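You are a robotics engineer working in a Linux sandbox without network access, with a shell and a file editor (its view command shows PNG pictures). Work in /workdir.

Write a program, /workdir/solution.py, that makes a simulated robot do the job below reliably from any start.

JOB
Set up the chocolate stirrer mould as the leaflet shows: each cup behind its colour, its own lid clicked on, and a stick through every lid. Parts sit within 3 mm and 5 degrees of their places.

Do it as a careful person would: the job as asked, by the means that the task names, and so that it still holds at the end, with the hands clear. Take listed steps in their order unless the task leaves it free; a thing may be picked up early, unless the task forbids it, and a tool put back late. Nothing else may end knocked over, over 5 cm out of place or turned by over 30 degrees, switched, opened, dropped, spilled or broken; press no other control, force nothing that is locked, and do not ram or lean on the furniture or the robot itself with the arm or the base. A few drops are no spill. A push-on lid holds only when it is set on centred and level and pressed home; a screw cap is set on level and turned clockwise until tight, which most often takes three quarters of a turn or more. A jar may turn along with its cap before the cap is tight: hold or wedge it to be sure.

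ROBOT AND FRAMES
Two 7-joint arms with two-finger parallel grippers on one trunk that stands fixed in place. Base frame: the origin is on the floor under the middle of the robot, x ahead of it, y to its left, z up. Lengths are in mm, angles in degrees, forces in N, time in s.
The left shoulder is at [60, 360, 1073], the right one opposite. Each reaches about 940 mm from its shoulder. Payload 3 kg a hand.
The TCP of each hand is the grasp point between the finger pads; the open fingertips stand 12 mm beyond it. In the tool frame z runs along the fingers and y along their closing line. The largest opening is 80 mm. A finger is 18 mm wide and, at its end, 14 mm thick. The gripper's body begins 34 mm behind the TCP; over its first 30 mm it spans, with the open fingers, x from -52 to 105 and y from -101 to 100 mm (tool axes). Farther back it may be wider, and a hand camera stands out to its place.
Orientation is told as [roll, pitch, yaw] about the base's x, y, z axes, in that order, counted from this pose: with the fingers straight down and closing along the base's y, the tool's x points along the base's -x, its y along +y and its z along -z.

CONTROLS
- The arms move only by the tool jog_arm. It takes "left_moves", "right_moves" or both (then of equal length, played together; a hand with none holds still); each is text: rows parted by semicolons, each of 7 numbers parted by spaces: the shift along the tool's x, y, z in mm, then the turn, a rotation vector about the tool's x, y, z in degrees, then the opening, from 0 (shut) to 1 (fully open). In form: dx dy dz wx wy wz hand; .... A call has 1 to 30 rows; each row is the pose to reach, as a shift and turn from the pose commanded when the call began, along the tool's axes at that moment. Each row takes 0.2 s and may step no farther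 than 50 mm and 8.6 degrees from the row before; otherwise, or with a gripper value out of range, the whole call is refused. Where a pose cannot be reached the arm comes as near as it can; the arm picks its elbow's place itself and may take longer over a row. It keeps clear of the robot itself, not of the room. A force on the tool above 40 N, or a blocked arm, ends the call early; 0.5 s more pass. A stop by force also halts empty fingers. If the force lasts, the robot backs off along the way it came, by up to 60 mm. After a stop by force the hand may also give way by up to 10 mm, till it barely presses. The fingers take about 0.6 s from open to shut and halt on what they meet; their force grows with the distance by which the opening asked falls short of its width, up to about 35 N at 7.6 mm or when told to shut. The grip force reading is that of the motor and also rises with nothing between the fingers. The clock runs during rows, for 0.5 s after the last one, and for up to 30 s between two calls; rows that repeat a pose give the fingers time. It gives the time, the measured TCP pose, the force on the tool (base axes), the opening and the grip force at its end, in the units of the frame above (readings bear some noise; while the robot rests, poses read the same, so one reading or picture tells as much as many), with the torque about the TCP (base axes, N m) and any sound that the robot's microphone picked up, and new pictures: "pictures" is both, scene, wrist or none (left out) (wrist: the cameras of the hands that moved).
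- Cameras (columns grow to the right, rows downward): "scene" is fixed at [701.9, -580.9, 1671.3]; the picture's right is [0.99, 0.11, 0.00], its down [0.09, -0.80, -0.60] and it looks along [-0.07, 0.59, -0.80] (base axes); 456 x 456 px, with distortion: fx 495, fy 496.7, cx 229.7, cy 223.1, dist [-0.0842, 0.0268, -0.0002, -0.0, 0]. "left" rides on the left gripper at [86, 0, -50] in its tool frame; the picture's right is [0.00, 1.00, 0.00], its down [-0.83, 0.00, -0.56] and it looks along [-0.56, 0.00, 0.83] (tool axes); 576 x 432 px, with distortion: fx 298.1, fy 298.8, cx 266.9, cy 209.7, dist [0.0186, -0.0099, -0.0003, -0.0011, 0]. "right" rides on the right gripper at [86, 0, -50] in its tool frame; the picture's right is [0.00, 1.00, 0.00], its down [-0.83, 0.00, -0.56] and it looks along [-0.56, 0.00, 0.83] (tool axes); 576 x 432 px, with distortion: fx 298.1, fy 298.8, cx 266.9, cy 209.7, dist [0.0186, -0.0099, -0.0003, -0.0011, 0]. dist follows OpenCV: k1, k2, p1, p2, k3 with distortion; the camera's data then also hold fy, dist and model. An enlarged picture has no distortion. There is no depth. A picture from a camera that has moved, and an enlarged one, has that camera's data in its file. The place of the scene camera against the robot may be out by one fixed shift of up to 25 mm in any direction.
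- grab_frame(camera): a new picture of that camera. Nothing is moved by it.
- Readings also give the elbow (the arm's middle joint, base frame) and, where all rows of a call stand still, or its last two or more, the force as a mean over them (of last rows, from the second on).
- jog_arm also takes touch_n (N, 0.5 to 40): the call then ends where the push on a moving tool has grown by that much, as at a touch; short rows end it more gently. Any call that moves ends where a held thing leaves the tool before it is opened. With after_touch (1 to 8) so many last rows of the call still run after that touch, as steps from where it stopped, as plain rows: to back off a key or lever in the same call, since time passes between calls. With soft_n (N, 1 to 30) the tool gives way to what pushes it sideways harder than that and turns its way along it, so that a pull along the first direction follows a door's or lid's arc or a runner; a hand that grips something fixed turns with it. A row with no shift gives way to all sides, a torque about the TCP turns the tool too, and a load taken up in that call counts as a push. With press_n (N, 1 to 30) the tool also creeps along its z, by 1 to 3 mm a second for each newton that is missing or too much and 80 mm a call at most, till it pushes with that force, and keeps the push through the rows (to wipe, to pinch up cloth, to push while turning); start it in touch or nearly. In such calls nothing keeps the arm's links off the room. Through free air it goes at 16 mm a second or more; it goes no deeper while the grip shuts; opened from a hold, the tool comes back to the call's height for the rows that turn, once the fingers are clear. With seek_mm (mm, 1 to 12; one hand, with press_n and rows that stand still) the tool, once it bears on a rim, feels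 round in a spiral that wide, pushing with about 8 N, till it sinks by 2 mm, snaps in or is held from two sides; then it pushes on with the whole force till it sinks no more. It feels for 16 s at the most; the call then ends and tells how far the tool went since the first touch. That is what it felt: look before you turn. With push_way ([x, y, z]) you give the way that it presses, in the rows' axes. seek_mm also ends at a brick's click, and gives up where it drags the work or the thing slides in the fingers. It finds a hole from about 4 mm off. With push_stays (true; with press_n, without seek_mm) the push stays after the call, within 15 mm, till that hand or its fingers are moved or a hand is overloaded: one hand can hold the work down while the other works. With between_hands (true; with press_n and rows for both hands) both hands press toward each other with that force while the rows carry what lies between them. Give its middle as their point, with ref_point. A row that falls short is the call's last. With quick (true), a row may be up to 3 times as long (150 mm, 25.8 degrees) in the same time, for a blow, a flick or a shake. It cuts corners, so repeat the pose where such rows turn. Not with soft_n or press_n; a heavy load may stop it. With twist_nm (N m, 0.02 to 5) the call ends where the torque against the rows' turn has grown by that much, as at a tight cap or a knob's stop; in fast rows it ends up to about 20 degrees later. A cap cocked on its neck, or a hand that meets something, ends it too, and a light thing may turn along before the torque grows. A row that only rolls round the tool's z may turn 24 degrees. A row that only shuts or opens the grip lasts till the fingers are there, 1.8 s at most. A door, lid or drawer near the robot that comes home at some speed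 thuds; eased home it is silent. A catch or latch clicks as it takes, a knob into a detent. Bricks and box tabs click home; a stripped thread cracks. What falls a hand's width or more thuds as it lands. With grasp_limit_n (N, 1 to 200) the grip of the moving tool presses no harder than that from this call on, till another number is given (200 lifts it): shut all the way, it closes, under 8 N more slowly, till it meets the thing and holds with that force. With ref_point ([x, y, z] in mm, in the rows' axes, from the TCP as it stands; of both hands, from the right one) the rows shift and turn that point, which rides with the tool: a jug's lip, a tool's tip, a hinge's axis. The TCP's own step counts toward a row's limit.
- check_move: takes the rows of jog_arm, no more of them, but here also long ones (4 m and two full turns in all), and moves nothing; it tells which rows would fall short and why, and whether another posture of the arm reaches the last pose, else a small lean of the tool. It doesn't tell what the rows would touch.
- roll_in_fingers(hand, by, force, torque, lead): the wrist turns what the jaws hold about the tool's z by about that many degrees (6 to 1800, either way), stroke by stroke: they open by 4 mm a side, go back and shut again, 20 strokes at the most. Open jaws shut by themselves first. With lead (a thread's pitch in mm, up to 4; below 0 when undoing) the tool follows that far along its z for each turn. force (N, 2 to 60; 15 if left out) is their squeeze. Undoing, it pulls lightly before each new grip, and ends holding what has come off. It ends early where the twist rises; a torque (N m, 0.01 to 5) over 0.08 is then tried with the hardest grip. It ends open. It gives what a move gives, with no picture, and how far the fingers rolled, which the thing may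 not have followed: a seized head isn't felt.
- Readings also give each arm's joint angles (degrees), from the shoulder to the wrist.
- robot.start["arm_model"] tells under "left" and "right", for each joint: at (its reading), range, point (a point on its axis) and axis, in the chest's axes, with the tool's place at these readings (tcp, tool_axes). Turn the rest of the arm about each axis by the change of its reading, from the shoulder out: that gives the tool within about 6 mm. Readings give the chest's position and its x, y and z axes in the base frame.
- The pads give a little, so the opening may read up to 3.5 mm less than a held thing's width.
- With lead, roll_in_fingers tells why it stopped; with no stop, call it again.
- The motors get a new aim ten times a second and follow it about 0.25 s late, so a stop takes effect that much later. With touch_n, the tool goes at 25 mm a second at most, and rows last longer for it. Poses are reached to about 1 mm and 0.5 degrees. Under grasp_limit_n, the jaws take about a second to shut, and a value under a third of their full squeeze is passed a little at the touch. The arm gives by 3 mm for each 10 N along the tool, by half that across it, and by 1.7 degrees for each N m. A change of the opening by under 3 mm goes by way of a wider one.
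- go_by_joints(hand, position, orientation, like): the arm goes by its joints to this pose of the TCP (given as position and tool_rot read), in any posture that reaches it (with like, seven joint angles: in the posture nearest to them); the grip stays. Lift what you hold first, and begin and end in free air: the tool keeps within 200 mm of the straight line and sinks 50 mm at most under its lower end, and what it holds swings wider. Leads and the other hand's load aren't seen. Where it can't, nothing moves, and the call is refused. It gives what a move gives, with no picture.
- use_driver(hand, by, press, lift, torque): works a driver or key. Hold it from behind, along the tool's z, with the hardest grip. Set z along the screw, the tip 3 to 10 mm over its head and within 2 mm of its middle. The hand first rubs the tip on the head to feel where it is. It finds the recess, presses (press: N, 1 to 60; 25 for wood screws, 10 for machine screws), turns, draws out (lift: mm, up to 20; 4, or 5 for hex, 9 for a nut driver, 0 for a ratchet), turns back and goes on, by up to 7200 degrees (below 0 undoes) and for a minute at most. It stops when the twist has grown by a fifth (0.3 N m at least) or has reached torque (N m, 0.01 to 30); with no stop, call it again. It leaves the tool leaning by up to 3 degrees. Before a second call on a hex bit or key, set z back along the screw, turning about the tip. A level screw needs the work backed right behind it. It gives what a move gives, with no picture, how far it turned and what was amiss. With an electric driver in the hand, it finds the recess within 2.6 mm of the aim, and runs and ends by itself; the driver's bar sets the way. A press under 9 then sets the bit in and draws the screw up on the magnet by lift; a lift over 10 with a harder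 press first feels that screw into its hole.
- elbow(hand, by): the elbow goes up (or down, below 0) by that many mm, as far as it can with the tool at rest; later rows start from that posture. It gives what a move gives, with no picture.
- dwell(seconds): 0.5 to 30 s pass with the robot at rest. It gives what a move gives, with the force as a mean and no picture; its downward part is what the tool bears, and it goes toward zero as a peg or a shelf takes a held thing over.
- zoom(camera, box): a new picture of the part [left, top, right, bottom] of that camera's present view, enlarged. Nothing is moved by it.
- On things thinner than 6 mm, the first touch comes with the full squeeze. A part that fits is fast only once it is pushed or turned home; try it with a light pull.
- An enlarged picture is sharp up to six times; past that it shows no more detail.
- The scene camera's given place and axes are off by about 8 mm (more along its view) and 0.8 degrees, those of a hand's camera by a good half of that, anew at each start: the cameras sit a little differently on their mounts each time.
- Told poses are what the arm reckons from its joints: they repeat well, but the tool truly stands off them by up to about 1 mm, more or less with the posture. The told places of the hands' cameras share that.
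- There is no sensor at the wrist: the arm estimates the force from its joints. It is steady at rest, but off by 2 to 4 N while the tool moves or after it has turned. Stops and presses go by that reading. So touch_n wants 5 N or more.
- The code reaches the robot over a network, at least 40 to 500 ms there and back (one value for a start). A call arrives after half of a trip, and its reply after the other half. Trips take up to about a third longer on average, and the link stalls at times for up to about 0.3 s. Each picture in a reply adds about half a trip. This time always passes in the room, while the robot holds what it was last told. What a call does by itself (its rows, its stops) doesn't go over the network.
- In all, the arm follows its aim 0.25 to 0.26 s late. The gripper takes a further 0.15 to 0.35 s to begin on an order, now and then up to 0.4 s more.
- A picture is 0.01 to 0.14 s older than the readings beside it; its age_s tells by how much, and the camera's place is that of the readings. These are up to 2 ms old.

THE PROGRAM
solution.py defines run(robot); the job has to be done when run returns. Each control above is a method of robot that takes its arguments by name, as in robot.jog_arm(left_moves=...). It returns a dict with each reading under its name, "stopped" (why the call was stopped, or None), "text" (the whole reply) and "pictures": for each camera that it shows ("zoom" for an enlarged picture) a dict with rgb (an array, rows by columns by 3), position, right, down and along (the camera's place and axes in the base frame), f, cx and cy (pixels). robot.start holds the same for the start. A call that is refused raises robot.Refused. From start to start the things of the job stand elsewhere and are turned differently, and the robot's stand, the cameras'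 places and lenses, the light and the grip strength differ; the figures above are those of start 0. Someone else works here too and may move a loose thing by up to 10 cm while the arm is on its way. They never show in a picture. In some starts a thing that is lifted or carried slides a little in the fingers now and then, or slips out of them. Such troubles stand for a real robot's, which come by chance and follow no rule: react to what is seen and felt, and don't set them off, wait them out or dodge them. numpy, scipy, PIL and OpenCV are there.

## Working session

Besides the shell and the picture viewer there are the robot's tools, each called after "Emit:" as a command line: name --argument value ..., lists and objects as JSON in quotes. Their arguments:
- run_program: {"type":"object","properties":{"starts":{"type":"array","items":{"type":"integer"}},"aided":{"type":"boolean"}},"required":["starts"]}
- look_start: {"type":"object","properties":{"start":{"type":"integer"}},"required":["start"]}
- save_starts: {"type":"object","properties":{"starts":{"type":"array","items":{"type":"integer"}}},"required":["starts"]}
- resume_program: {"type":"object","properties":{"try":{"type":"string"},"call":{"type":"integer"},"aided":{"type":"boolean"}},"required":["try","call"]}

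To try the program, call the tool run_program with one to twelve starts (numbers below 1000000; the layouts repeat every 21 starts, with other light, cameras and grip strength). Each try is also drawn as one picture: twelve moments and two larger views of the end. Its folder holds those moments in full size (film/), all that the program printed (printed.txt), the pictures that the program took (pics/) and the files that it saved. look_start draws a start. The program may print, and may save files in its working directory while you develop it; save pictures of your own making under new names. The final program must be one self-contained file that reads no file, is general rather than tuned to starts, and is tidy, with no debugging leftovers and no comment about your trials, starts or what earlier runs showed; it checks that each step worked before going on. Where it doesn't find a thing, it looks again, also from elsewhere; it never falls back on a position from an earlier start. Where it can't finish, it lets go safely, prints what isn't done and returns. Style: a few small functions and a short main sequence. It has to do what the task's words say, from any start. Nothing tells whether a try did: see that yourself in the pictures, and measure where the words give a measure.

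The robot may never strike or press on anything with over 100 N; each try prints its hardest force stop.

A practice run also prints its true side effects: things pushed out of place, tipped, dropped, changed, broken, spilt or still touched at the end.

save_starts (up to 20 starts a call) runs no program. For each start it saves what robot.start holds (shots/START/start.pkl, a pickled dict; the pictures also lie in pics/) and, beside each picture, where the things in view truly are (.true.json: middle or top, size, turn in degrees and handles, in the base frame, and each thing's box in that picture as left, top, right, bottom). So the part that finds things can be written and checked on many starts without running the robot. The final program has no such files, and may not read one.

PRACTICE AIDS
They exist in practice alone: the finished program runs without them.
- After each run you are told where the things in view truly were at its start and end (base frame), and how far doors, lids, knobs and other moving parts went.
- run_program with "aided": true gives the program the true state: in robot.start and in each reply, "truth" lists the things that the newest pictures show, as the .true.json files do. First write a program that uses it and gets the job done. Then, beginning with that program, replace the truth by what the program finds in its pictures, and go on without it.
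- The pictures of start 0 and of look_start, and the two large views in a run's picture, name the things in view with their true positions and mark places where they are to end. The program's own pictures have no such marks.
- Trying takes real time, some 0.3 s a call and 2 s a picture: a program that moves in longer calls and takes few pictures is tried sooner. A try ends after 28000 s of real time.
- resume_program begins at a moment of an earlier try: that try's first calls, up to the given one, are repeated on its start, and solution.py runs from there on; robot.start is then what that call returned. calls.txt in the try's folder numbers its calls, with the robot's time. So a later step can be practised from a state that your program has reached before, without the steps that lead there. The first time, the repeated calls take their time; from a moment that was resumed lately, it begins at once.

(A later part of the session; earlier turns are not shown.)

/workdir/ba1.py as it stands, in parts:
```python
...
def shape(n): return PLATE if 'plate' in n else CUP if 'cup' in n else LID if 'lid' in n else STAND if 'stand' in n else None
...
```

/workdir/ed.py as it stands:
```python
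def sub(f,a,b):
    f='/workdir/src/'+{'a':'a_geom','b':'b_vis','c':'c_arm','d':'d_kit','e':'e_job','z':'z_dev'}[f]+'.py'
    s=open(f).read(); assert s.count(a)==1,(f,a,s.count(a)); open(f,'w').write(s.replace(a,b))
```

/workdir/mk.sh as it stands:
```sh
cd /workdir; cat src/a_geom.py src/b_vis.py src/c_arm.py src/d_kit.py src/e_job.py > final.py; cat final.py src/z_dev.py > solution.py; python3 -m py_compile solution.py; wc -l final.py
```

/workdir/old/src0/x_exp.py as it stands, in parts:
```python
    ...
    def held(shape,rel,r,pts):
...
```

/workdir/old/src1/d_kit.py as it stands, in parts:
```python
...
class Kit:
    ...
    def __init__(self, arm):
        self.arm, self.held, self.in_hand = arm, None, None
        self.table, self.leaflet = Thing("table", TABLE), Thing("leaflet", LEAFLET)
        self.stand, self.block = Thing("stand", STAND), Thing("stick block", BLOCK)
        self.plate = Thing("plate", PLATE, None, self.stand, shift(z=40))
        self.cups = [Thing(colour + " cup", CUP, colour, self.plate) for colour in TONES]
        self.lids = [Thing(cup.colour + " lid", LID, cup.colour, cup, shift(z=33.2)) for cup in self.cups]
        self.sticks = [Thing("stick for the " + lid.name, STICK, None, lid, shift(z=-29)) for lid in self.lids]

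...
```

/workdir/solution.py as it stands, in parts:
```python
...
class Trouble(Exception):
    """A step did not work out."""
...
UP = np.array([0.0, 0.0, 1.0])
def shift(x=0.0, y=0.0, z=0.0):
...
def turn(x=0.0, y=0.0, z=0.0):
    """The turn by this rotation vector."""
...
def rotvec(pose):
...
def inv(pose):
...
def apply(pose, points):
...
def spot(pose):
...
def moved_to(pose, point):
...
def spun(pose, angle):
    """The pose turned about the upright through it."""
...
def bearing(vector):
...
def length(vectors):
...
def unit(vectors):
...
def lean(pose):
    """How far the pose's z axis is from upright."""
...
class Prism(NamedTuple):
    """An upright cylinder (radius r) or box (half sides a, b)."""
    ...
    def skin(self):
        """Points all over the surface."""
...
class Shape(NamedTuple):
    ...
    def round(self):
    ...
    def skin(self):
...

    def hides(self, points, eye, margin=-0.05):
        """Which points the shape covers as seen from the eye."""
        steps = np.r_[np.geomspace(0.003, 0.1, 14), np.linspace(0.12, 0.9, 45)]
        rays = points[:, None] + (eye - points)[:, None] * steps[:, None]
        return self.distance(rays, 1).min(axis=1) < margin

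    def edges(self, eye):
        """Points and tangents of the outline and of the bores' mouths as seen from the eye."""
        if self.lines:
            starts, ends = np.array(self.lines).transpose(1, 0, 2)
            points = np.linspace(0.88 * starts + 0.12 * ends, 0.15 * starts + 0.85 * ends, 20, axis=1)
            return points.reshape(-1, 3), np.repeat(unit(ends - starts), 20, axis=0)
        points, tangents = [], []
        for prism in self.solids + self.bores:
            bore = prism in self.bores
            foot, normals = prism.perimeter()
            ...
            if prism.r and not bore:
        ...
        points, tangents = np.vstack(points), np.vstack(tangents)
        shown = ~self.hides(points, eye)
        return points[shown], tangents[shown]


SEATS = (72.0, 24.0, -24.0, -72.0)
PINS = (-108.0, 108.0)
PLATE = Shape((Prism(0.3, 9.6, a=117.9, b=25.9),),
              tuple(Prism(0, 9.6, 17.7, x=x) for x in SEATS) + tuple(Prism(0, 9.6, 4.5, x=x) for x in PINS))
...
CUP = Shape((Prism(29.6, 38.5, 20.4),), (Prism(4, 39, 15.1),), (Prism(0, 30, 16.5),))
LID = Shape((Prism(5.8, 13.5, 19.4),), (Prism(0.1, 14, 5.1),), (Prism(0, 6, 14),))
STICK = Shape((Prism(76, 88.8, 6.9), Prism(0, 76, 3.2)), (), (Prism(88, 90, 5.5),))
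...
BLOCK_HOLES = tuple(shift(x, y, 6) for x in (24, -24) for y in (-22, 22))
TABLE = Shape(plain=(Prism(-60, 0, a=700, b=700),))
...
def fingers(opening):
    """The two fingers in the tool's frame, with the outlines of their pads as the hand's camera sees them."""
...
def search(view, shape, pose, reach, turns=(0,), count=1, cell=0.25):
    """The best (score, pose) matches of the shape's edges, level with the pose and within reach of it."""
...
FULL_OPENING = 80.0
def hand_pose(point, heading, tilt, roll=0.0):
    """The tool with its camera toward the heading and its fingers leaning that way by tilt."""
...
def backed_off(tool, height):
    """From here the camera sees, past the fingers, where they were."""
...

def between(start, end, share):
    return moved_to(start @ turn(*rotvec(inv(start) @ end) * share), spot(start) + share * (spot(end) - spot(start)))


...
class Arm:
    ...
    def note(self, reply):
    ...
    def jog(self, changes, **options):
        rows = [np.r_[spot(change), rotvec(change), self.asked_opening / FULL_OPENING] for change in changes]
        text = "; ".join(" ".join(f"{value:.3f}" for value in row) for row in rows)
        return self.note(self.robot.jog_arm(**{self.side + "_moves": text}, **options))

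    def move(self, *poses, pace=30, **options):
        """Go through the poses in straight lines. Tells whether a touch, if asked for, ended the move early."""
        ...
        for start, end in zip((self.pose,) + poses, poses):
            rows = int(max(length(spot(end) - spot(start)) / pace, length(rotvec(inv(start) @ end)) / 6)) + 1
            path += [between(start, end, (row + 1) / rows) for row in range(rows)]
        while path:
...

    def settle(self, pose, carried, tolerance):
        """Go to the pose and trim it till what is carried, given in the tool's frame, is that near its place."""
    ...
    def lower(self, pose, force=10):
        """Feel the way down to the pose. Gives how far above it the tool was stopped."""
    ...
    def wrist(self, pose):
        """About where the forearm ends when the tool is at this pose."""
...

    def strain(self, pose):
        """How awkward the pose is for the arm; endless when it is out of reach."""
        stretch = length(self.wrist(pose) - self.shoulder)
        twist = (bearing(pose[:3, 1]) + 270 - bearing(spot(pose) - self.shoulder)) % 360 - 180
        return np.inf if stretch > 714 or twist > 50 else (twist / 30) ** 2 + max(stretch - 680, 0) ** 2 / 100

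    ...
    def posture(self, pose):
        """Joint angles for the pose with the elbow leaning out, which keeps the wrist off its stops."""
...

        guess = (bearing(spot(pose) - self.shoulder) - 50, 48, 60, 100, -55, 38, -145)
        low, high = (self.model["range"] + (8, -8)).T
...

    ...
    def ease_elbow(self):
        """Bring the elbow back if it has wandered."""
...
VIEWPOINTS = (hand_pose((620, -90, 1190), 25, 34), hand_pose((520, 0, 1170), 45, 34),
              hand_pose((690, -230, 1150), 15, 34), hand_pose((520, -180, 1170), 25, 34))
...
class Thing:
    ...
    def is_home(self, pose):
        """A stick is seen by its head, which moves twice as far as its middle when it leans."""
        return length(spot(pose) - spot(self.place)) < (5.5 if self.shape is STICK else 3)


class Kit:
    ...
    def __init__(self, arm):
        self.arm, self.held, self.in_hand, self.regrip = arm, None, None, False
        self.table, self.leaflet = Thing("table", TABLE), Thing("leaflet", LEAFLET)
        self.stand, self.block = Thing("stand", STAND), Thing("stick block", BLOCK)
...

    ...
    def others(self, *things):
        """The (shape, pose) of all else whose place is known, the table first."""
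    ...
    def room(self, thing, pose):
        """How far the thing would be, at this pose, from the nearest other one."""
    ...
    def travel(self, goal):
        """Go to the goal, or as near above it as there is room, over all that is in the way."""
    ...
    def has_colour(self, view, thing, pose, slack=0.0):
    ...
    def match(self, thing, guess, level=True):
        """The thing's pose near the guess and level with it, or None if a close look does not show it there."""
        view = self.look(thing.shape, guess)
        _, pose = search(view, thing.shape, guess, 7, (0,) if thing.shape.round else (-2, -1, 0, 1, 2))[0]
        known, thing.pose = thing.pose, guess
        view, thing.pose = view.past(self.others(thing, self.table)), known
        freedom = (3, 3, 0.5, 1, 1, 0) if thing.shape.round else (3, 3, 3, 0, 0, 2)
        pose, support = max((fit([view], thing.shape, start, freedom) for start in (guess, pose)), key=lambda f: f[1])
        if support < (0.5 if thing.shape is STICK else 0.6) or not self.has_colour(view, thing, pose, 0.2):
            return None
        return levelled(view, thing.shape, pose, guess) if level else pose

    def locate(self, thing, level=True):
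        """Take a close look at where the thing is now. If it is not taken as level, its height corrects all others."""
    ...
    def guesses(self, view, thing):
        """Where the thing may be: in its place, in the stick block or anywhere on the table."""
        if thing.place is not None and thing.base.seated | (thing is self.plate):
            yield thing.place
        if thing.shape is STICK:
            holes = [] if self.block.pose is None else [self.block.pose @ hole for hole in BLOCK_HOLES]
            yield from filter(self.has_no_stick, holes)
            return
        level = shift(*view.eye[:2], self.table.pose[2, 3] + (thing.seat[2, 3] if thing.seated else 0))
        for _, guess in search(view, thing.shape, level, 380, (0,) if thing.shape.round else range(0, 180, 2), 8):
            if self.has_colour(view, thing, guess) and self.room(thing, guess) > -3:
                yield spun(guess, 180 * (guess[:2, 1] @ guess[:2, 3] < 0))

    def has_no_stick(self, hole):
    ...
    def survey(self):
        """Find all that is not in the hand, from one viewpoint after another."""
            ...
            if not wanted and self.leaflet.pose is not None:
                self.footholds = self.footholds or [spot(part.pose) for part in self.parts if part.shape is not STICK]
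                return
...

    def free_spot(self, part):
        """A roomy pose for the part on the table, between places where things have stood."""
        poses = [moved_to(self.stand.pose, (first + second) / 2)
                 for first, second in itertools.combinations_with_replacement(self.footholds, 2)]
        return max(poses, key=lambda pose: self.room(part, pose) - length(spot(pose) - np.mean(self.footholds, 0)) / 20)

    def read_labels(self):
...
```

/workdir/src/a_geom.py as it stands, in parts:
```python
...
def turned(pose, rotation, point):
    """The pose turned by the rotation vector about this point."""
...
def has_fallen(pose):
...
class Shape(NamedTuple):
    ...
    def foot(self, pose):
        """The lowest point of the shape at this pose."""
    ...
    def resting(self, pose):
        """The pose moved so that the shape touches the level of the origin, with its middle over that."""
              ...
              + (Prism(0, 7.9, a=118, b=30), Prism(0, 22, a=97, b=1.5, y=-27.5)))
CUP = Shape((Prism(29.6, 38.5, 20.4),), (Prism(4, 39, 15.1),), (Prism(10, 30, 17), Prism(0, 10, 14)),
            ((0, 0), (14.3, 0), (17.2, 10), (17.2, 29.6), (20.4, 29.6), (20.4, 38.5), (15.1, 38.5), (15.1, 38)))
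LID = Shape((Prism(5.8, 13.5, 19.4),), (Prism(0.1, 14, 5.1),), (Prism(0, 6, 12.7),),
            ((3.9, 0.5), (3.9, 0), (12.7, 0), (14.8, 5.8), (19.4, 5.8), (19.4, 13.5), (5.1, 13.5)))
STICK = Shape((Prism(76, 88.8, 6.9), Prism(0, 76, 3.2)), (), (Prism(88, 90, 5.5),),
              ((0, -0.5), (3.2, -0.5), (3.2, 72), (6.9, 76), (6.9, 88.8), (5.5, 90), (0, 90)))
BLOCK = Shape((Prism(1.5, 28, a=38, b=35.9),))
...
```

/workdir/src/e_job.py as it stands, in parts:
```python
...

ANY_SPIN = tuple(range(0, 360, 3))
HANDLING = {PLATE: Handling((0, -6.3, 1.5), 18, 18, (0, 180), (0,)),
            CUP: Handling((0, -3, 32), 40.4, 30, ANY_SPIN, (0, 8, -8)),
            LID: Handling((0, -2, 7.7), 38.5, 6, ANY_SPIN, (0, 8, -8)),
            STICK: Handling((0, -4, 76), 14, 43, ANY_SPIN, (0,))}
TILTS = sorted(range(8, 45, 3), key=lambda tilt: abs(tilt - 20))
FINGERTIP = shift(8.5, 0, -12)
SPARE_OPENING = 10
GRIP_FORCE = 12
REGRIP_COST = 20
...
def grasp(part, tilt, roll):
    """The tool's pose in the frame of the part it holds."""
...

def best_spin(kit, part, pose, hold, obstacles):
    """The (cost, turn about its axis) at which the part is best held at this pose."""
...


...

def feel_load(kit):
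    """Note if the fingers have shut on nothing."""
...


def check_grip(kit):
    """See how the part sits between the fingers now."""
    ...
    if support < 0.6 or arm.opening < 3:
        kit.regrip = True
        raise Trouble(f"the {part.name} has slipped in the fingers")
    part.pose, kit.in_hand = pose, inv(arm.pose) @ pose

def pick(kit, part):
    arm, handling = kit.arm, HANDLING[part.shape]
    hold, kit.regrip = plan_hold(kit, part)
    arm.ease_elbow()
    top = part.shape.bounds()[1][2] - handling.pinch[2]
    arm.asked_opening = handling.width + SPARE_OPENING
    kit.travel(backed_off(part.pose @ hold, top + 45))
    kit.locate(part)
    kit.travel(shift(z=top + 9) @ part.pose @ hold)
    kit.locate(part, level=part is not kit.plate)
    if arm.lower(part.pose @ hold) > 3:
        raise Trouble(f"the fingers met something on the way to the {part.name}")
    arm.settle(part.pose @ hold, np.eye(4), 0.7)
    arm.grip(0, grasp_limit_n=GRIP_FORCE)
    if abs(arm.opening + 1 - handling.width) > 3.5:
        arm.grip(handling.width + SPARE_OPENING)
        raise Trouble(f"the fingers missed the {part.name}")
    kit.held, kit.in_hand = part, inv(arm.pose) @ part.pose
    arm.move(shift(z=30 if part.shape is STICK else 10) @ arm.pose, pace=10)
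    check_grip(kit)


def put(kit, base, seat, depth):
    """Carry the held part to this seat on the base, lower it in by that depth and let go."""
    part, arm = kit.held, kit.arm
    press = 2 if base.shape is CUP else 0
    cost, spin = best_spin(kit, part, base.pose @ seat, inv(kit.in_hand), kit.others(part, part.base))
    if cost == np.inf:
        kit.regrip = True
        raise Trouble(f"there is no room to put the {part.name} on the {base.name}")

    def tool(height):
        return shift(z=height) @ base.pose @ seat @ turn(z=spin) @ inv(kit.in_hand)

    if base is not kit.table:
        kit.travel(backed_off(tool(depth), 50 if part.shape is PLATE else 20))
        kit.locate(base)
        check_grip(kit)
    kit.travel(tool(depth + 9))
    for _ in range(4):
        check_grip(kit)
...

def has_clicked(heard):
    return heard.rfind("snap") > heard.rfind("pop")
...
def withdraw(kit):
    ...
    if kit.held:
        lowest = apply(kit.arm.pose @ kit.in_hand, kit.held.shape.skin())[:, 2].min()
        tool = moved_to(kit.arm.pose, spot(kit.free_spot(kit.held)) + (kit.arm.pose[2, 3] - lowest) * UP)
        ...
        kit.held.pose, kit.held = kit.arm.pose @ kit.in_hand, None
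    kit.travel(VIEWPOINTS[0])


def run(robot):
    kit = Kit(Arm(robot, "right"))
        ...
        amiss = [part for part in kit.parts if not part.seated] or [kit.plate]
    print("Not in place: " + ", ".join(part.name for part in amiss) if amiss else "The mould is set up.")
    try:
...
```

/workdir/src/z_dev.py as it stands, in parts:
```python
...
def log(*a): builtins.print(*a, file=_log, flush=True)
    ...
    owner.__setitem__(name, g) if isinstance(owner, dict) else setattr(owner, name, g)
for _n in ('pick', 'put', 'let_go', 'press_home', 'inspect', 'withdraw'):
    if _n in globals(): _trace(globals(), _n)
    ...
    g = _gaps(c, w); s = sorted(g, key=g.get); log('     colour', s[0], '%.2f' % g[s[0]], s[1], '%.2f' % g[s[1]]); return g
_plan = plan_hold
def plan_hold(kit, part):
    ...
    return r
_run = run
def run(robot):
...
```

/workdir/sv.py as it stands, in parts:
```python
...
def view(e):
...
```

```bash
cd /workdir && python3 - <<'E'
from ed import sub
sub('a','((0, 0), (14.3, 0), (17.2, 10), (17.2, 29.6), (20.4, 29.6)','((0, 0), (14.3, 0), (16.9, 8.5), (16.9, 29.6), (20.4, 29.6)')
sub('a','(Prism(10, 30, 17), Prism(0, 10, 14))','(Prism(8.5, 30, 16.9), Prism(0, 8.5, 14.3))')
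sub('a','(Prism(0, 6, 12.7),),\n            ((3.9, 0.5), (3.9, 0), (12.7, 0), (14.8, 5.8),','(Prism(0, 6, 13.6),),\n            ((3.3, 0.5), (3.3, 0), (13.3, 0), (14.2, 5.8),')
sub('a','''Prism(0, 76, 3.2)), (), (Prism(88, 90, 5.5),),
              ((0, -0.5), (3.2, -0.5), (3.2, 72), (6.9, 76), (6.9, 88.8), (5.5, 90), (0, 90)))''','''Prism(0, 76, 3)), (), (Prism(88, 90, 5.5),),
              ((0.5, 0), (2.7, 1.6), (2.7, 73.6), (7, 77.1), (7, 88.8), (5.5, 90), (0, 90)))
RESTS = {CUP: (0, 81, 180), LID: (0, 180), STICK: (87,)}    # the leans at which they can lie on the table''')
sub('a','''        shown = ~self.hides(points, eye)
''','''        shown = ~self.hides(points, eye, -0.5 if has_fallen(pose) else -0.05)
''')
sub('a','def hides(self, points, eye, margin=-0.05):','def hides(self, points, eye, margin):')

# ---- arm
sub('c','''def between(start, end, share):
    return moved_to(start @ turn(*rotvec(inv(start) @ end) * share), spot(start) + share * (spot(end) - spot(start)))
''','''def heading_of(tool):
    """The tool's heading, counted the way round that the wrist can turn."""
    return (bearing(tool[:3, 1]) + 340) % 360 - 250


def between(start, end, share):
    spin = heading_of(end) - heading_of(start)
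    tilted = start @ turn(*rotvec(inv(spun(start, spin)) @ end) * share)
    return shift(*share * (spot(end) - spot(start))) @ spun(tilted, spin * share)
''')
sub('c','''            rows = int(max(length(spot(end) - spot(start)) / pace, length(rotvec(inv(start) @ end)) / 6)) + 1
''','''            tenth = inv(start) @ between(start, end, 0.1)
            rows = int(10 * max(length(spot(tenth)) / pace, length(rotvec(tenth)) / 6)) + 1
''')
sub('c','''    def strain(self, pose):
        """How awkward the pose is for the arm; endless when it is out of reach."""
        stretch = length(self.wrist(pose) - self.shoulder)
        twist = (bearing(pose[:3, 1]) + 270 - bearing(spot(pose) - self.shoulder)) % 360 - 180
''','''    def twist(self, pose):
        return heading_of(pose) - bearing(spot(pose) - self.shoulder)

    def strain(self, pose):
        """How awkward the pose is for the arm; endless when it is out of reach."""
        stretch, twist = length(self.wrist(pose) - self.shoulder), self.twist(pose)
''')
sub('c','-55, 38, -145)','-55, 38, min(-145 - self.twist(pose), 100))')

# ---- kit
sub('d','''        _, pose = search(view, thing.shape, guess, 7, (0,) if thing.shape.round else (-2, -1, 0, 1, 2))[0]
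''','''        turns = (0,) if looks_round(thing.shape, guess) else np.arange(-2, 3) * (2.5 if thing.shape.round else 1)
        _, pose = search(view, thing.shape, guess, 7, turns)[0]
''')
sub('d','''        freedom = (3, 3, 0.5, 1, 1, 0) if thing.shape.round else (3, 3, 3, 0, 0, 2)
''','''        freedom = (3, 3, 0.5, 1, 1, 3 * (len(turns) > 1)) if thing.shape.round else (3, 3, 3, 0, 0, 2)
''')
sub('d','''        if support < (0.5 if thing.shape is STICK else 0.6) or not self.has_colour(view, thing, pose, 0.2):
''','''        needed = 0.5 if thing.shape is STICK and not has_fallen(guess) else 0.66
        if support < needed or not self.has_colour(view, thing, pose, 0.2):
''')
sub('d','''        """Where the thing may be: in its place, in the stick block or anywhere on the table."""
''','''        """Where the thing may be: in its place, in the stick block or anywhere on the table, upright or fallen."""
''')
sub('d','''        if thing.shape is STICK:
            holes = [] if self.block.pose is None else [self.block.pose @ hole for hole in BLOCK_HOLES]
            yield from filter(self.has_no_stick, holes)
            return
        level = shift(*view.eye[:2], self.table.pose[2, 3] + (thing.seat[2, 3] if thing.seated else 0))
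        for _, guess in search(view, thing.shape, level, 380, (0,) if thing.shape.round else range(0, 180, 2), 8):
            if self.has_colour(view, thing, guess) and self.room(thing, guess) > -3:
                yield spun(guess, 180 * (guess[:2, 1] @ guess[:2, 3] < 0))
''','''        if thing.shape is STICK and self.block.pose is not None:
            yield from filter(self.has_no_stick, (self.block.pose @ hole for hole in BLOCK_HOLES))
        level = shift(*view.eye[:2], self.table.pose[2, 3] + (thing.seat[2, 3] if thing.seated else 0))
        turns = range(0, 360, 3) if thing.shape.round else range(0, 180, 2)
        for angle in RESTS.get(thing.shape, (0,)):
            rest = level @ thing.shape.resting(turn(x=angle)) if angle else level
            for _, guess in search(view, thing.shape, rest, 380, (0,) if looks_round(thing.shape, rest) else turns, 8):
                if self.has_colour(view, thing, guess) and self.room(thing, guess) > -2.5:
                    yield guess if thing.shape.round or guess[:2, 1] @ guess[:2, 3] > 0 else spun(guess, 180)
''')
sub('a','''SEATS = (72.0,''','''def looks_round(shape, pose):
    return shape.round and abs(pose[2, 2]) > 0.99


SEATS = (72.0,''')
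sub('d','''    def free_spot(self, part):
        """A roomy pose for the part on the table, between places where things have stood."""
        poses = [moved_to(self.stand.pose, (first + second) / 2)
                 for first, second in itertools.combinations_with_replacement(self.footholds, 2)]
        return max(poses, key=lambda pose: self.room(part, pose) - length(spot(pose) - np.mean(self.footholds, 0)) / 20)
''','''    def free_spots(self, part):
        """The (cost, pose) of roomy spots for the part on the table, between places where things have stood."""
        poses = [moved_to(self.stand.pose, np.r_[(first + second) / 2, self.table.pose[2, 3]])
                 for first, second in itertools.combinations_with_replacement(self.footholds, 2)]
        costs = [length(pose[:2, 3] - self.footholds[0]) / 20 + (50 - self.room(part, pose)) ** 2 / 50 for pose in poses]
        return sorted(zip(costs, poses), key=lambda option: option[0])[:10]
''')
sub('d','[spot(part.pose) for part in self.parts if part.shape is not STICK]','[part.pose[:2, 3] for part in self.parts if part.shape is not STICK]')
sub('d','''        self.arm, self.held, self.in_hand, self.regrip = arm, None, None, False
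''','''        self.arm, self.held, self.in_hand = arm, None, None
        self.regrip = ()    # the leans at which to set the held part down, if it needs a better hold
''')

s=open('src/e_job.py').read()
a=s.index('def best_spin'); b=s.index('def feel_load')
s=s[:a]+'''def easiest(kit, options, obstacles):
    """The option that costs least once the arm's strain and the want of room are counted in."""
    best = Option(np.inf)
    options = [option._replace(cost=option.cost + kit.arm.strain(option.tool)) for option in options]
    for option in sorted(options, key=lambda option: option.cost):
        if option.cost >= best.cost:
            break
        gaps = kit.gaps(option.tool, round(option.opening), obstacles)
        cost = option.cost + (np.maximum(8 - gaps[1:], 0) ** 2).sum()
        if gaps.min() > 0.5 and cost < best.cost and kit.arm.posture(option.tool) is not None:
            best = option._replace(cost=cost)
    return best


def spins(part, pose, hold, cost=0.0, regrip=()):
    """The options to have the part at this pose with this hold."""
    handling = HANDLING[part.shape]
    return [Option(cost, pose @ turn(z=spin) @ hold, handling.width, 0, regrip) for spin in handling.spins]


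def upright_holds(kit, part):
    """The options to take the part, with what each will cost where it goes."""
    there = {tilt: easiest(kit, spins(part, part.place, grasp(part, tilt, 0)), kit.others(part, part.base)).cost
             for tilt in TILTS}
    detour = min(there.values()) + REGRIP_COST
    for roll, tilt in itertools.product(HANDLING[part.shape].rolls, TILTS):
        cost, regrip = (detour, (0,)) if roll or there[tilt] > detour else (there[tilt], ())
        yield from spins(part, part.pose, grasp(part, tilt, roll), cost + ((tilt - 20) / 8) ** 2, regrip)


def fallen_holds(part):
    """The options to take a fallen part; the more the fingers point toward its foot, the better."""
    grips, lying = GRIPS[part.shape], not looks_round(part.shape, part.pose)
    for grip in grips if lying else [grips[0]._replace(headings=range(0, 360, 10))]:
        for heading, tilt in itertools.product(grip.headings, grip.tilts):
            rise = 12.4 * np.cos(np.radians(45 - abs(tilt))) - grip.bite
            middle = apply(part.pose, grip.height * UP) + rise * UP
            tool = hand_pose(middle, bearing(-part.pose[:3, 2]) + heading, tilt) @ PAD_MIDDLE
            swivel = lying * ((heading + 45) % 90 - 45)
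            cost = (180 - lean(inv(part.pose) @ tool) + abs(swivel)) / 2 + REGRIP_COST * grips.index(grip if lying else grips[0])
            yield Option(cost, tool, grip.width, swivel, grip.leans)


'''+s[b:]
s=s.replace('''

ANY_SPIN =''','''

class Grip(NamedTuple):
    """A way to take a fallen part."""
    height: float   # the point of its axis that the fingers close on
    width: float
    bite: float     # how far below that the fingertips go
    headings: tuple  # of the hand, from where the part's foot points
    tilts: tuple
    leans: tuple    # at which it can then be set down, the best first


class Option(NamedTuple):
    """A pose in which the hand could hold a part."""
    cost: float
    tool: np.ndarray = None
    width: float = 0.0
    swivel: float = 0.0     # how far the closing fingers will turn the part
    regrip: tuple = ()

    @property
    def opening(self):
        return self.width + SPARE_OPENING + abs(self.swivel) / 2


ANY_SPIN =''',1)
s=s.replace('''TILTS = sorted''','''GRIPS = {CUP: (Grip(16, 33.8, 7, (0, 180), (-20, -10, 0, 15, 30, 45), (0, 12, 24, 36, 48, 60, 81, 110, 125, 140, 180)),
               Grip(34, 9, -17.5, (90, 270), (0, 45), (86,))),
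         LID: (Grip(9.6, 38.6, 2.5, (), (0, 20, 35, 45), (0, 30, 60, 95, 100, 105, 110, 180)),),
         STICK: (Grip(83, 14, 5.5, (-40, -20, 0, 20, 40, 140, 160, 180, 200, 220), (-18, 0, 15, 30, 45), (0, 8, 16, 87)),
                 Grip(82.5, 14, -3.5, (90, 270), (0, 45), (87,)))}
TILTS = sorted''',1)
s=s.replace('''FINGERTIP = shift(8.5, 0, -12)
''','''FINGERTIP, PAD_MIDDLE = shift(8.5, 0, -12), shift(z=-3.2)
''',1)
a=s.index('def pick('); b=s.index('def has_clicked')
s=s[:a]+'''def pick(kit, part):
    arm, fallen = kit.arm, has_fallen(part.pose)
    option = easiest(kit, fallen_holds(part) if fallen else upright_holds(kit, part), kit.others(part))
    if option.tool is None:
        raise Trouble(f"there is no room to take hold of the {part.name}")
    hold = inv(part.pose) @ option.tool
    top = apply(part.pose, part.shape.skin())[:, 2].max() - fingers(0).foot(option.tool)[2]
    arm.ease_elbow()
    arm.asked_opening = option.opening
    kit.travel(backed_off(part.pose @ hold, top + 45))
    kit.locate(part)
    kit.travel(shift(z=top + 9) @ part.pose @ hold)
    kit.locate(part, level=part is not kit.plate)
    if arm.lower(part.pose @ hold) > 3:
        raise Trouble(f"the fingers met something on the way to the {part.name}")
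    arm.settle(part.pose @ hold, np.eye(4), 0.7)
    arm.grip(0, grasp_limit_n=GRIP_FORCE)
    if abs(arm.opening + 1 - option.width) > 3.5:
        arm.grip(option.opening)
        raise Trouble(f"the fingers missed the {part.name}")
    kit.held, kit.in_hand, kit.regrip = part, inv(spun(arm.pose, -option.swivel)) @ part.pose, option.regrip
    arm.move(shift(z=30 if part.shape is STICK else 10) @ arm.pose, pace=10)
    if not fallen:
        check_grip(kit)


def put(kit):
    """Carry the held part to its place, lower it in and let go."""
    part, arm = kit.held, kit.arm
    depth, press = HANDLING[part.shape].depth, 2 if part.shape is LID else 0
    option = easiest(kit, spins(part, part.place, inv(kit.in_hand)), kit.others(part, part.base))
    if option.tool is None:
        kit.regrip = (0,)
        raise Trouble(f"there is no room to put the {part.name} on the {part.base.name}")
    spin = inv(part.place) @ option.tool @ kit.in_hand

    def tool(height):
        return shift(z=height) @ part.place @ spin @ inv(kit.in_hand)

    kit.travel(backed_off(tool(depth), 50 if part.shape is PLATE else 20))
    kit.locate(part.base)
    check_grip(kit)
    kit.travel(tool(depth + 9))
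    for _ in range(4):
        check_grip(kit)
        arm.settle(tool(depth + 2), kit.in_hand, 0.6)
        if arm.lower(tool(-press)) - press < 3.5:
            let_go(kit, part.place)
            return kit.locate(part)
        arm.move(tool(depth + 5), pace=10)
    raise Trouble(f"the {part.name} does not go onto the {part.base.name}")


def let_go(kit, pose):
    """Leave the held part, which is at this pose."""
    part, arm = kit.held, kit.arm
    arm.grip(max(arm.opening, HANDLING[part.shape].width - 1) + 8)
    kit.held, part.pose = None, pose
    arm.move(shift(z=25) @ arm.pose, pace=10)
    kit.travel(backed_off(arm.pose, 15))


def set_down(kit, leans):
    """Lower the held part onto a free spot, at the first of these leans that the hand has room for. Gives that lean."""
    part, arm, hold = kit.held, kit.arm, inv(kit.in_hand)
    spots, width = kit.free_spots(part), HANDLING[part.shape].width
    for angle in leans:
        rest = part.shape.resting(turn(*angle * unit(np.cross(UP, hold[:3, 2]))))
        if kit.gaps(rest @ hold, width, [(TABLE, np.eye(4))])[0] < 0.5:
            continue
        poses = [(cost, place @ turn(z=spin) @ rest) for cost, place in spots for spin in HANDLING[part.shape].spins[::3]]
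        options = [Option(cost + 40 * pose[:3, 2] @ unit(spot(pose) - arm.shoulder), pose @ hold, width)
                   for cost, pose in poses]
        tool = easiest(kit, options, kit.others(part)).tool
        if tool is not None:
            kit.travel(shift(z=12) @ tool)
            arm.lower(shift(z=1) @ tool)
            return angle
    raise Trouble(f"there is no room to set the {part.name} down")


def tip_up(kit, swing, tilt_change):
    """With its foot pressed on the table, let the held part swing toward upright between lightly closed fingers."""
    part, arm = kit.held, kit.arm
    pose, hinge = arm.pose @ kit.in_hand, GRIPS[part.shape][0].height * UP
    axis, tool, path = unit(np.cross(pose[:3, 2], UP)), arm.pose, []
    for sink in np.linspace(2, 5, 8):
        pose = turned(pose, axis * swing / 8, part.shape.foot(pose))
        tool = tool @ turn(y=tilt_change / 8)
        path.append(shift(*apply(pose, hinge) - apply(tool @ kit.in_hand, hinge) - sink * UP) @ tool)
    arm.grip(0, grasp_limit_n=GRIP_FORCE / 3)
    arm.move(shift(z=-2) @ arm.pose, *path, pace=2)
    kit.in_hand = inv(arm.pose) @ shift(z=-1) @ pose


def regrip(kit):
    """Set the held part down, as upright as it will go, for a better hold. A standing stick stays in the fingers."""
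    part, arm = kit.held, kit.arm
    angle = set_down(kit, kit.regrip)
    rest = max(rest for rest in (0,) + RESTS.get(part.shape, ()) if rest <= angle)
    if part.shape is STICK and rest == 0:
        tip_up(kit, angle, 15 - np.degrees(np.arcsin(arm.pose[2, 0])))
        arm.grip(0, grasp_limit_n=GRIP_FORCE)
        arm.move(shift(z=15) @ arm.pose, pace=10)
        kit.regrip = ()
        return check_grip(kit)
    if angle - rest > 10:
        tip_up(kit, min(angle - rest, 50), 0)
    pose = arm.pose @ kit.in_hand
    level = shift(*apply(pose, part.shape.top / 2)[:2], kit.table.pose[2, 3])
    let_go(kit, level @ part.shape.resting(turn(*(angle - rest) * unit(np.cross(pose[:3, 2], UP))) @ pose))
    kit.survey()


def press_home(kit, lid):
    """Press on the middle of the lid with the shut fingers, harder each time, till it has clicked."""
    arm = kit.arm
    options = [option for tilt in TILTS
               for option in spins(lid, lid.place, hand_pose(LID.top, 90, tilt) @ FINGERTIP, ((tilt - 20) / 8) ** 2)]
    tool = easiest(kit, options, kit.others(lid, lid.base)).tool
    if tool is None:
        raise Trouble(f"there is no room to press the {lid.name}")
    arm.grip(0)
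    kit.travel(shift(z=10) @ tool)
    for force in (12, 22, 32):
        arm.settle(shift(z=4) @ tool, np.eye(4), 0.7)
        arm.move(shift(z=-0.4 * force) @ tool, pace=1.5, touch_n=force)
        if has_clicked(arm.heard):
            break
    arm.move(shift(z=25) @ tool, pace=10)
    kit.travel(backed_off(arm.pose, 15))
    kit.locate(lid)
    if not has_clicked(arm.heard):
        raise Trouble(f"the {lid.name} has not clicked")


def install(kit, part):
    """Bring the part to its place from wherever it is."""
    for _ in range(5):
        if kit.held is None and not part.is_home(part.pose):
            pick(kit, part)
        if kit.held and kit.regrip:
            regrip(kit)
        elif kit.held:
            kit.arm.heard = ""
            put(kit)
    if kit.held is None and part.shape is LID and part.is_home(part.pose):
        press_home(kit, part)
    if kit.held or not part.is_home(part.pose):
        raise Trouble(f"the {part.name} does not sit in its place")
    part.seated, kit.arm.heard = True, ""


'''+s[b:]
s=s.replace('''        kit.regrip = True
        raise Trouble(f"the {part.name} has slipped''','''        kit.regrip = (0,)
        raise Trouble(f"the {part.name} has slipped''')
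a=s.index('        lowest = apply(kit.arm.pose @ kit.in_hand'); b=s.index('    kit.travel(VIEWPOINTS[0])\n\n\ndef run')
s=s[:a]+'''        set_down(kit, RESTS.get(kit.held.shape, (0,)) + (60,))
        let_go(kit, kit.arm.pose @ kit.in_hand)
'''+s[b:]
open('src/e_job.py','w').write(s)

sub('d','''        return length(spot(pose) - spot(self.place)) < (5.5 if self.shape is STICK else 3)''','''        return length(spot(pose) - spot(self.place)) < (5.5 if self.shape is STICK else 3) and lean(pose) < 5''')
s=open('src/z_dev.py').read()
a=s.index('_plan = plan_hold'); b=s.index('_run = run')
s=s[:a]+'''_easiest = easiest
def easiest(kit, options, obstacles):
    import sys
    o = _easiest(kit, options, obstacles); t = o.tool; who = sys._getframe(1).f_code.co_name
    if who in ('pick', 'set_down'):
        log('PLAN', who, *(['none'] if t is None else ['cost %.0f heading %.0f tilt %.0f roll %.0f' % (o.cost, heading_of(t), np.degrees(np.arcsin(t[2, 0])), np.degrees(np.arcsin(t[2, 1]))), 'w', o.width, 'sw', o.swivel, 'regrip', len(o.regrip), 'gaps', np.sort(kit.gaps(t, round(o.opening), obstacles))[:3]]))
    return o
_tip = tip_up
def tip_up(kit, *a): log('> tip_up', *np.round(a)); return _tip(kit, *a)
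'''+s[b:]
s=s.replace("'let_go', 'press_home'","'let_go', 'regrip', 'press_home'")
open('src/z_dev.py','w').write(s)
E
cat > src/y_drop.py <<'E'

# ---- injected drops (development only): DROPS = shapes, how many drops per part
_rng = np.random.default_rng()
_armed = [False]; _dropped = set()
def _jog(self, changes, **options):
    rows = [np.r_[spot(change), rotvec(change), self.asked_opening / FULL_OPENING] for change in changes]
    drop = _armed[0] and len(rows) > 4
    if drop:
        k = _rng.integers(2, len(rows) - 1); rows = (rows + [rows[-1].copy() for _ in range(4)])[:k + 5]
        for r in rows[k:]: r[6] = (self.opening + 12) / 80
    text = "; ".join(" ".join(f"{value:.3f}" for value in row) for row in rows)
    r = self.note(self.robot.jog_arm(**{self.side + "_moves": text}, **options))
    if drop:
        _armed[0] = False; self.grip(0); log('INJECTED'); raise Trouble('injected drop')
    return r
Arm.jog = _jog
_put0 = put
def put(kit):
    if kit.held not in _dropped and kit.held.shape in DROPS: _dropped.add(kit.held); _armed[0] = True
    return _put0(kit)
def print(*a): log('TROUBLE' if not str(a[0]).startswith('The mould') else 'DONE', *a)
E
sh mk.sh; cat src/y_drop.py >> solution.py; echo "DROPS = (CUP, LID, STICK)" >> solution.py; python3 - <<'E'
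import glob,re
su={}
for d in glob.glob('/workdir/runs/01[6-9]*'):
    for l in open(d+'/log.txt'):
        m=re.match(r'\s+match v\d+ (\w+) .* su ([\d.]+)',l)
        if m and .45<float(m[2])<.8: su.setdefault(m[1],[]).append(m[2][2:])
for k,v in su.items(): print(k,*sorted(v)[:30])
E
```

```text
1198 final.py
STICK 62 64 64 64 64 64 64 65 65 65 65 65 65 66 66 66 66 66 66 67 67 68 68 68 68 69 69 69 69 69
PLATE 76 77 77 77 78 78 79 79 79
LID 50 52
BLOCK 78
CUP 69
```

Emit:
run_program --starts '[1,4,8]' --aided true

```text
start 1: the program ran to its end; ended at 650 s after 467 calls; force stops 0; side effects: none; picture: runs/023_start1/film.png
truly, at the start (base frame, mm): mould stand middle [725.0, -6.0, 878.0], turned -45.0 degrees; four-hole plate middle [653.0, -54.0, 855.0], turned -45.0 degrees; brown mould cup middle [557.0, -94.0, 869.0], turned 75.0 degrees; wooden stirrer stick middle [581.0, 156.0, 901.0], turned -40.0 degrees; cream mould cup middle [488.0, 84.0, 869.0], turned -32.0 degrees; wooden stirrer stick middle [618.0, 125.0, 901.0], turned -40.0 degrees; orange mould cup middle [616.0, -148.0, 869.0], turned -165.0 degrees; wooden stirrer stick middle [552.0, 123.0, 901.0], turned -40.0 degrees; green mould cup middle [471.0, 8.0, 869.0], turned -41.0 degrees; wooden stirrer stick middle [589.0, 92.0, 901.0], turned -40.0 degrees; brown mould lid middle [790.0, -178.0, 857.0], turned -22.0 degrees; cream mould lid middle [867.0, -156.0, 857.0], turned -51.0 degrees; orange mould lid middle [681.0, -184.0, 857.0], turned -11.0 degrees; green mould lid middle [760.0, -250.0, 857.0], turned 97.0 degrees; stick block middle [585.0, 124.0, 864.0], turned -40.0 degrees; leaflet middle [812.0, 140.0, 983.0], turned -44.0 degrees
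truly, at the end (base frame, mm): mould stand middle [725.0, -6.0, 878.0], turned -45.0 degrees; four-hole plate middle [725.0, -6.0, 895.0], turned -45.0 degrees; brown mould cup middle [557.0, -94.0, 869.0], turned 75.0 degrees; wooden stirrer stick middle [581.0, 156.0, 901.0], turned -40.0 degrees; cream mould cup middle [667.0, 24.0, 919.0], turned -86.0 degrees; wooden stirrer stick middle [618.0, 125.0, 901.0], turned -40.0 degrees; orange mould cup middle [742.0, -22.0, 889.0], turned 100.0 degrees; wooden stirrer stick middle [552.0, 123.0, 901.0], turned -40.0 degrees; green mould cup middle [776.0, -57.0, 889.0], turned -154.0 degrees; wooden stirrer stick middle [589.0, 92.0, 901.0], turned -40.0 degrees; brown mould lid middle [790.0, -178.0, 857.0], turned -22.0 degrees; cream mould lid middle [867.0, -156.0, 857.0], turned -51.0 degrees; orange mould lid middle [681.0, -184.0, 857.0], turned -11.0 degrees; green mould lid middle [760.0, -250.0, 857.0], turned 97.0 degrees; leaflet middle [812.0, 140.0, 983.0], turned -44.0 degrees; stick block middle [585.0, 124.0, 864.0], turned -40.0 degrees

start 4: the program ran to its end; ended at 724 s after 518 calls; force stops 0; side effects: none; picture: runs/023_start4/film.png
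truly, at the start (base frame, mm): mould stand middle [707.0, 12.0, 878.0], turned -48.0 degrees; four-hole plate middle [653.0, -54.0, 855.0], turned -45.0 degrees; brown mould cup middle [560.0, -83.0, 869.0], turned -62.0 degrees; wooden stirrer stick middle [561.0, 159.0, 901.0], turned -51.0 degrees; cream mould cup middle [490.0, 71.0, 869.0], turned -19.0 degrees; wooden stirrer stick middle [591.0, 122.0, 901.0], turned -51.0 degrees; orange mould cup middle [599.0, -143.0, 869.0], turned -53.0 degrees; wooden stirrer stick middle [527.0, 132.0, 901.0], turned -51.0 degrees; green mould cup middle [511.0, -6.0, 869.0], turned -38.0 degrees; wooden stirrer stick middle [557.0, 94.0, 901.0], turned -51.0 degrees; brown mould lid middle [793.0, -214.0, 857.0], turned -47.0 degrees; cream mould lid middle [835.0, -131.0, 857.0], turned -33.0 degrees; orange mould lid middle [670.0, -155.0, 857.0], turned -43.0 degrees; green mould lid middle [698.0, -219.0, 857.0], turned -16.0 degrees; stick block middle [559.0, 127.0, 864.0], turned -51.0 degrees; leaflet middle [833.0, 115.0, 983.0], turned -46.0 degrees
truly, at the end (base frame, mm): mould stand middle [707.0, 12.0, 878.0], turned -48.0 degrees; four-hole plate middle [707.0, 12.0, 895.0], turned -48.0 degrees; brown mould cup middle [659.0, 67.0, 889.0], turned -115.0 degrees; wooden stirrer stick middle [561.0, 159.0, 901.0], turned -51.0 degrees; cream mould cup middle [690.0, 31.0, 889.0], turned -144.0 degrees; wooden stirrer stick middle [591.0, 122.0, 901.0], turned -51.0 degrees; orange mould cup middle [722.0, -5.0, 889.0], turned -102.0 degrees; wooden stirrer stick middle [527.0, 132.0, 901.0], turned -51.0 degrees; green mould cup middle [754.0, -41.0, 889.0], turned -82.0 degrees; wooden stirrer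 stick middle [557.0, 94.0, 901.0], turned -51.0 degrees; brown mould lid middle [793.0, -214.0, 857.0], turned -47.0 degrees; cream mould lid middle [835.0, -131.0, 857.0], turned -33.0 degrees; orange mould lid middle [667.0, -154.0, 857.0], turned -45.0 degrees; green mould lid middle [696.0, -168.0, 860.0], turned -14.0 degrees; leaflet middle [833.0, 115.0, 983.0], turned -46.0 degrees; stick block middle [559.0, 127.0, 864.0], turned -51.0 degrees

start 8: the program ran to its end; ended at 432 s after 307 calls; force stops 0; side effects: none; picture: runs/023_start8/film.png
truly, at the start (base frame, mm): mould stand middle [763.0, 17.0, 878.0], turned -48.0 degrees; four-hole plate middle [688.0, -19.0, 855.0], turned -45.0 degrees; brown mould cup middle [609.0, -41.0, 869.0], turned 140.0 degrees; wooden stirrer stick middle [586.0, 196.0, 901.0], turned -42.0 degrees; cream mould cup middle [521.0, 112.0, 869.0], turned -42.0 degrees; wooden stirrer stick middle [622.0, 164.0, 901.0], turned -42.0 degrees; orange mould cup middle [662.0, -117.0, 869.0], turned -55.0 degrees; wooden stirrer stick middle [557.0, 163.0, 901.0], turned -42.0 degrees; green mould cup middle [556.0, 4.0, 869.0], turned -172.0 degrees; wooden stirrer stick middle [593.0, 131.0, 901.0], turned -42.0 degrees; brown mould lid middle [847.0, -178.0, 857.0], turned -37.0 degrees; cream mould lid middle [912.0, -121.0, 857.0], turned -48.0 degrees; orange mould lid middle [722.0, -169.0, 857.0], turned 102.0 degrees; green mould lid middle [777.0, -228.0, 857.0], turned -109.0 degrees; stick block middle [589.0, 163.0, 864.0], turned -42.0 degrees; leaflet middle [841.0, 158.0, 983.0], turned -43.0 degrees
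truly, at the end (base frame, mm): mould stand middle [763.0, 17.0, 878.0], turned -48.0 degrees; four-hole plate middle [763.0, 17.0, 895.0], turned -48.0 degrees; brown mould cup middle [609.0, -41.0, 869.0], turned 140.0 degrees; wooden stirrer stick middle [586.0, 196.0, 901.0], turned -42.0 degrees; cream mould cup middle [521.0, 112.0, 869.0], turned -42.0 degrees; wooden stirrer stick middle [622.0, 164.0, 901.0], turned -42.0 degrees; orange mould cup middle [735.0, 12.0, 919.0], turned -93.0 degrees; wooden stirrer stick middle [557.0, 163.0, 901.0], turned -42.0 degrees; green mould cup middle [812.0, -35.0, 889.0], turned 128.0 degrees; wooden stirrer stick middle [593.0, 131.0, 901.0], turned -42.0 degrees; brown mould lid middle [847.0, -178.0, 857.0], turned -37.0 degrees; cream mould lid middle [912.0, -121.0, 857.0], turned -48.0 degrees; orange mould lid middle [722.0, -169.0, 857.0], turned 102.0 degrees; green mould lid middle [777.0, -228.0, 857.0], turned -109.0 degrees; leaflet middle [841.0, 158.0, 983.0], turned -43.0 degrees; stick block middle [589.0, 163.0, 864.0], turned -42.0 degrees
```

```bash
cd /workdir && cat > rs.py <<'E'
# story of each run: picks, plans, troubles, with the last truth of the part handled
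import sys,glob,re
for d in sorted(sum((glob.glob('runs/'+a) for a in sys.argv[1:]),[])):
    L=open(d+'/log.txt').read().split('\n'); print('\n==',d,end=''); last=''; part=''; prev=''; moved=False
    def T(): return re.sub(r'\.0|[\[\](),]','',last)
    for i,l in enumerate(L):
        m=re.match(r'\s+TRUTH (.*?) (\[.*)',l)
        if m and (m[1]==part or m[1].split()[-1]==part.split(' ')[0]): last=m[2]
        if l.startswith('> pick'):
            p=l[7:].split(' cpu')[0]
            if p!=part: print('\n%s:'%p.replace(' for the','')[:12],end=' '); last=''
            else: print('@'+T(),end=' ')
            part=p; first=not last
        elif l.startswith('PLAN') and not first:
            print(re.sub(r' regrip.*|roll -?0 | sw 0','',l[5:]).replace('heading ','h').replace('tilt ','t').replace('cost ','c').replace('set_down','SD').replace('w ','w'),end='; ')
        elif l.startswith('> tip_up'): print(f'{i}:'+l[2:],end='; ')
        elif l.startswith('TROUBLE'):
            t=l[8:].replace('Setback: ','')[:48]
            if t!=prev or 'inj' in t: print('DROP' if 'inj' in t else f'{i}:!{t} @{T()}',end='; ')
            prev=t
        elif l.startswith(('DONE','Traceback')): print(i,l[:10],end='')
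print()
E
python3 rs.py '023*'
```

```text
== runs/023_start1
plate: 
green cup: DROP; @583 8 869 0 81 pick c58 h81 t30 w33.8; SD c26 h-19 t51 w40.4.0; 238:tip_up 50 0; @469 10 869 0 81 pick c35 h-19 t-20 w33.8; SD c1 h18 t49 w40.4.0; 334:tip_up 12 0; @519 -7 869 0 0 pick c1 h36 t20 w40.4; 
orange cup: DROP; @682 -29 869 0 0 pick c2 h45 t20 w40.4; 
cream cup: 519:!the cream cup is not where it was expected @497 9 869 0 0; @497 9 869 0 0 pick c2 h39 t20 w40.4; DROP; 698:!could not find the cream cup @667 24 919 0 0; 1080:!Giving up: a step failed again and again @667 24 919 0 0; 1081:!Not in place: cream cup, brown cup, green lid, o @667 24 919 0 0; 
== runs/023_start4
plate: 
green cup: DROP; @538 -12 869 0 0 pick c1 h36 t20 w40.4; 
orange cup: DROP; @612 -118 869 0 0 pick c2 h24 t20 w40.4; 
cream cup: DROP; @471 76 869 0 0 pick c3 h48 t20 w40.4; 
brown cup: DROP; @564 -71 869 0 0 pick c3 h30 t20 w40.4; 
green lid: DROP; 594:!could not find the green lid @696 -168 860 0 18; 975:!Giving up: a step failed again and again @696 -168 860 0 18; 976:!Not in place: green lid, orange lid, cream lid,  @696 -168 860 0 18; 
== runs/023_start8
plate: 
green cup: DROP; @682 -9 869 0 0 pick c1 h30 t20 w40.4; 
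orange cup: DROP; 342:!could not find the orange cup @735 12 919 0 0; 852:!Giving up: a step failed again and again @735 12 919 0 0; 853:!Not in place: orange cup, cream cup, brown cup,  @735 12 919 0 0; 
```

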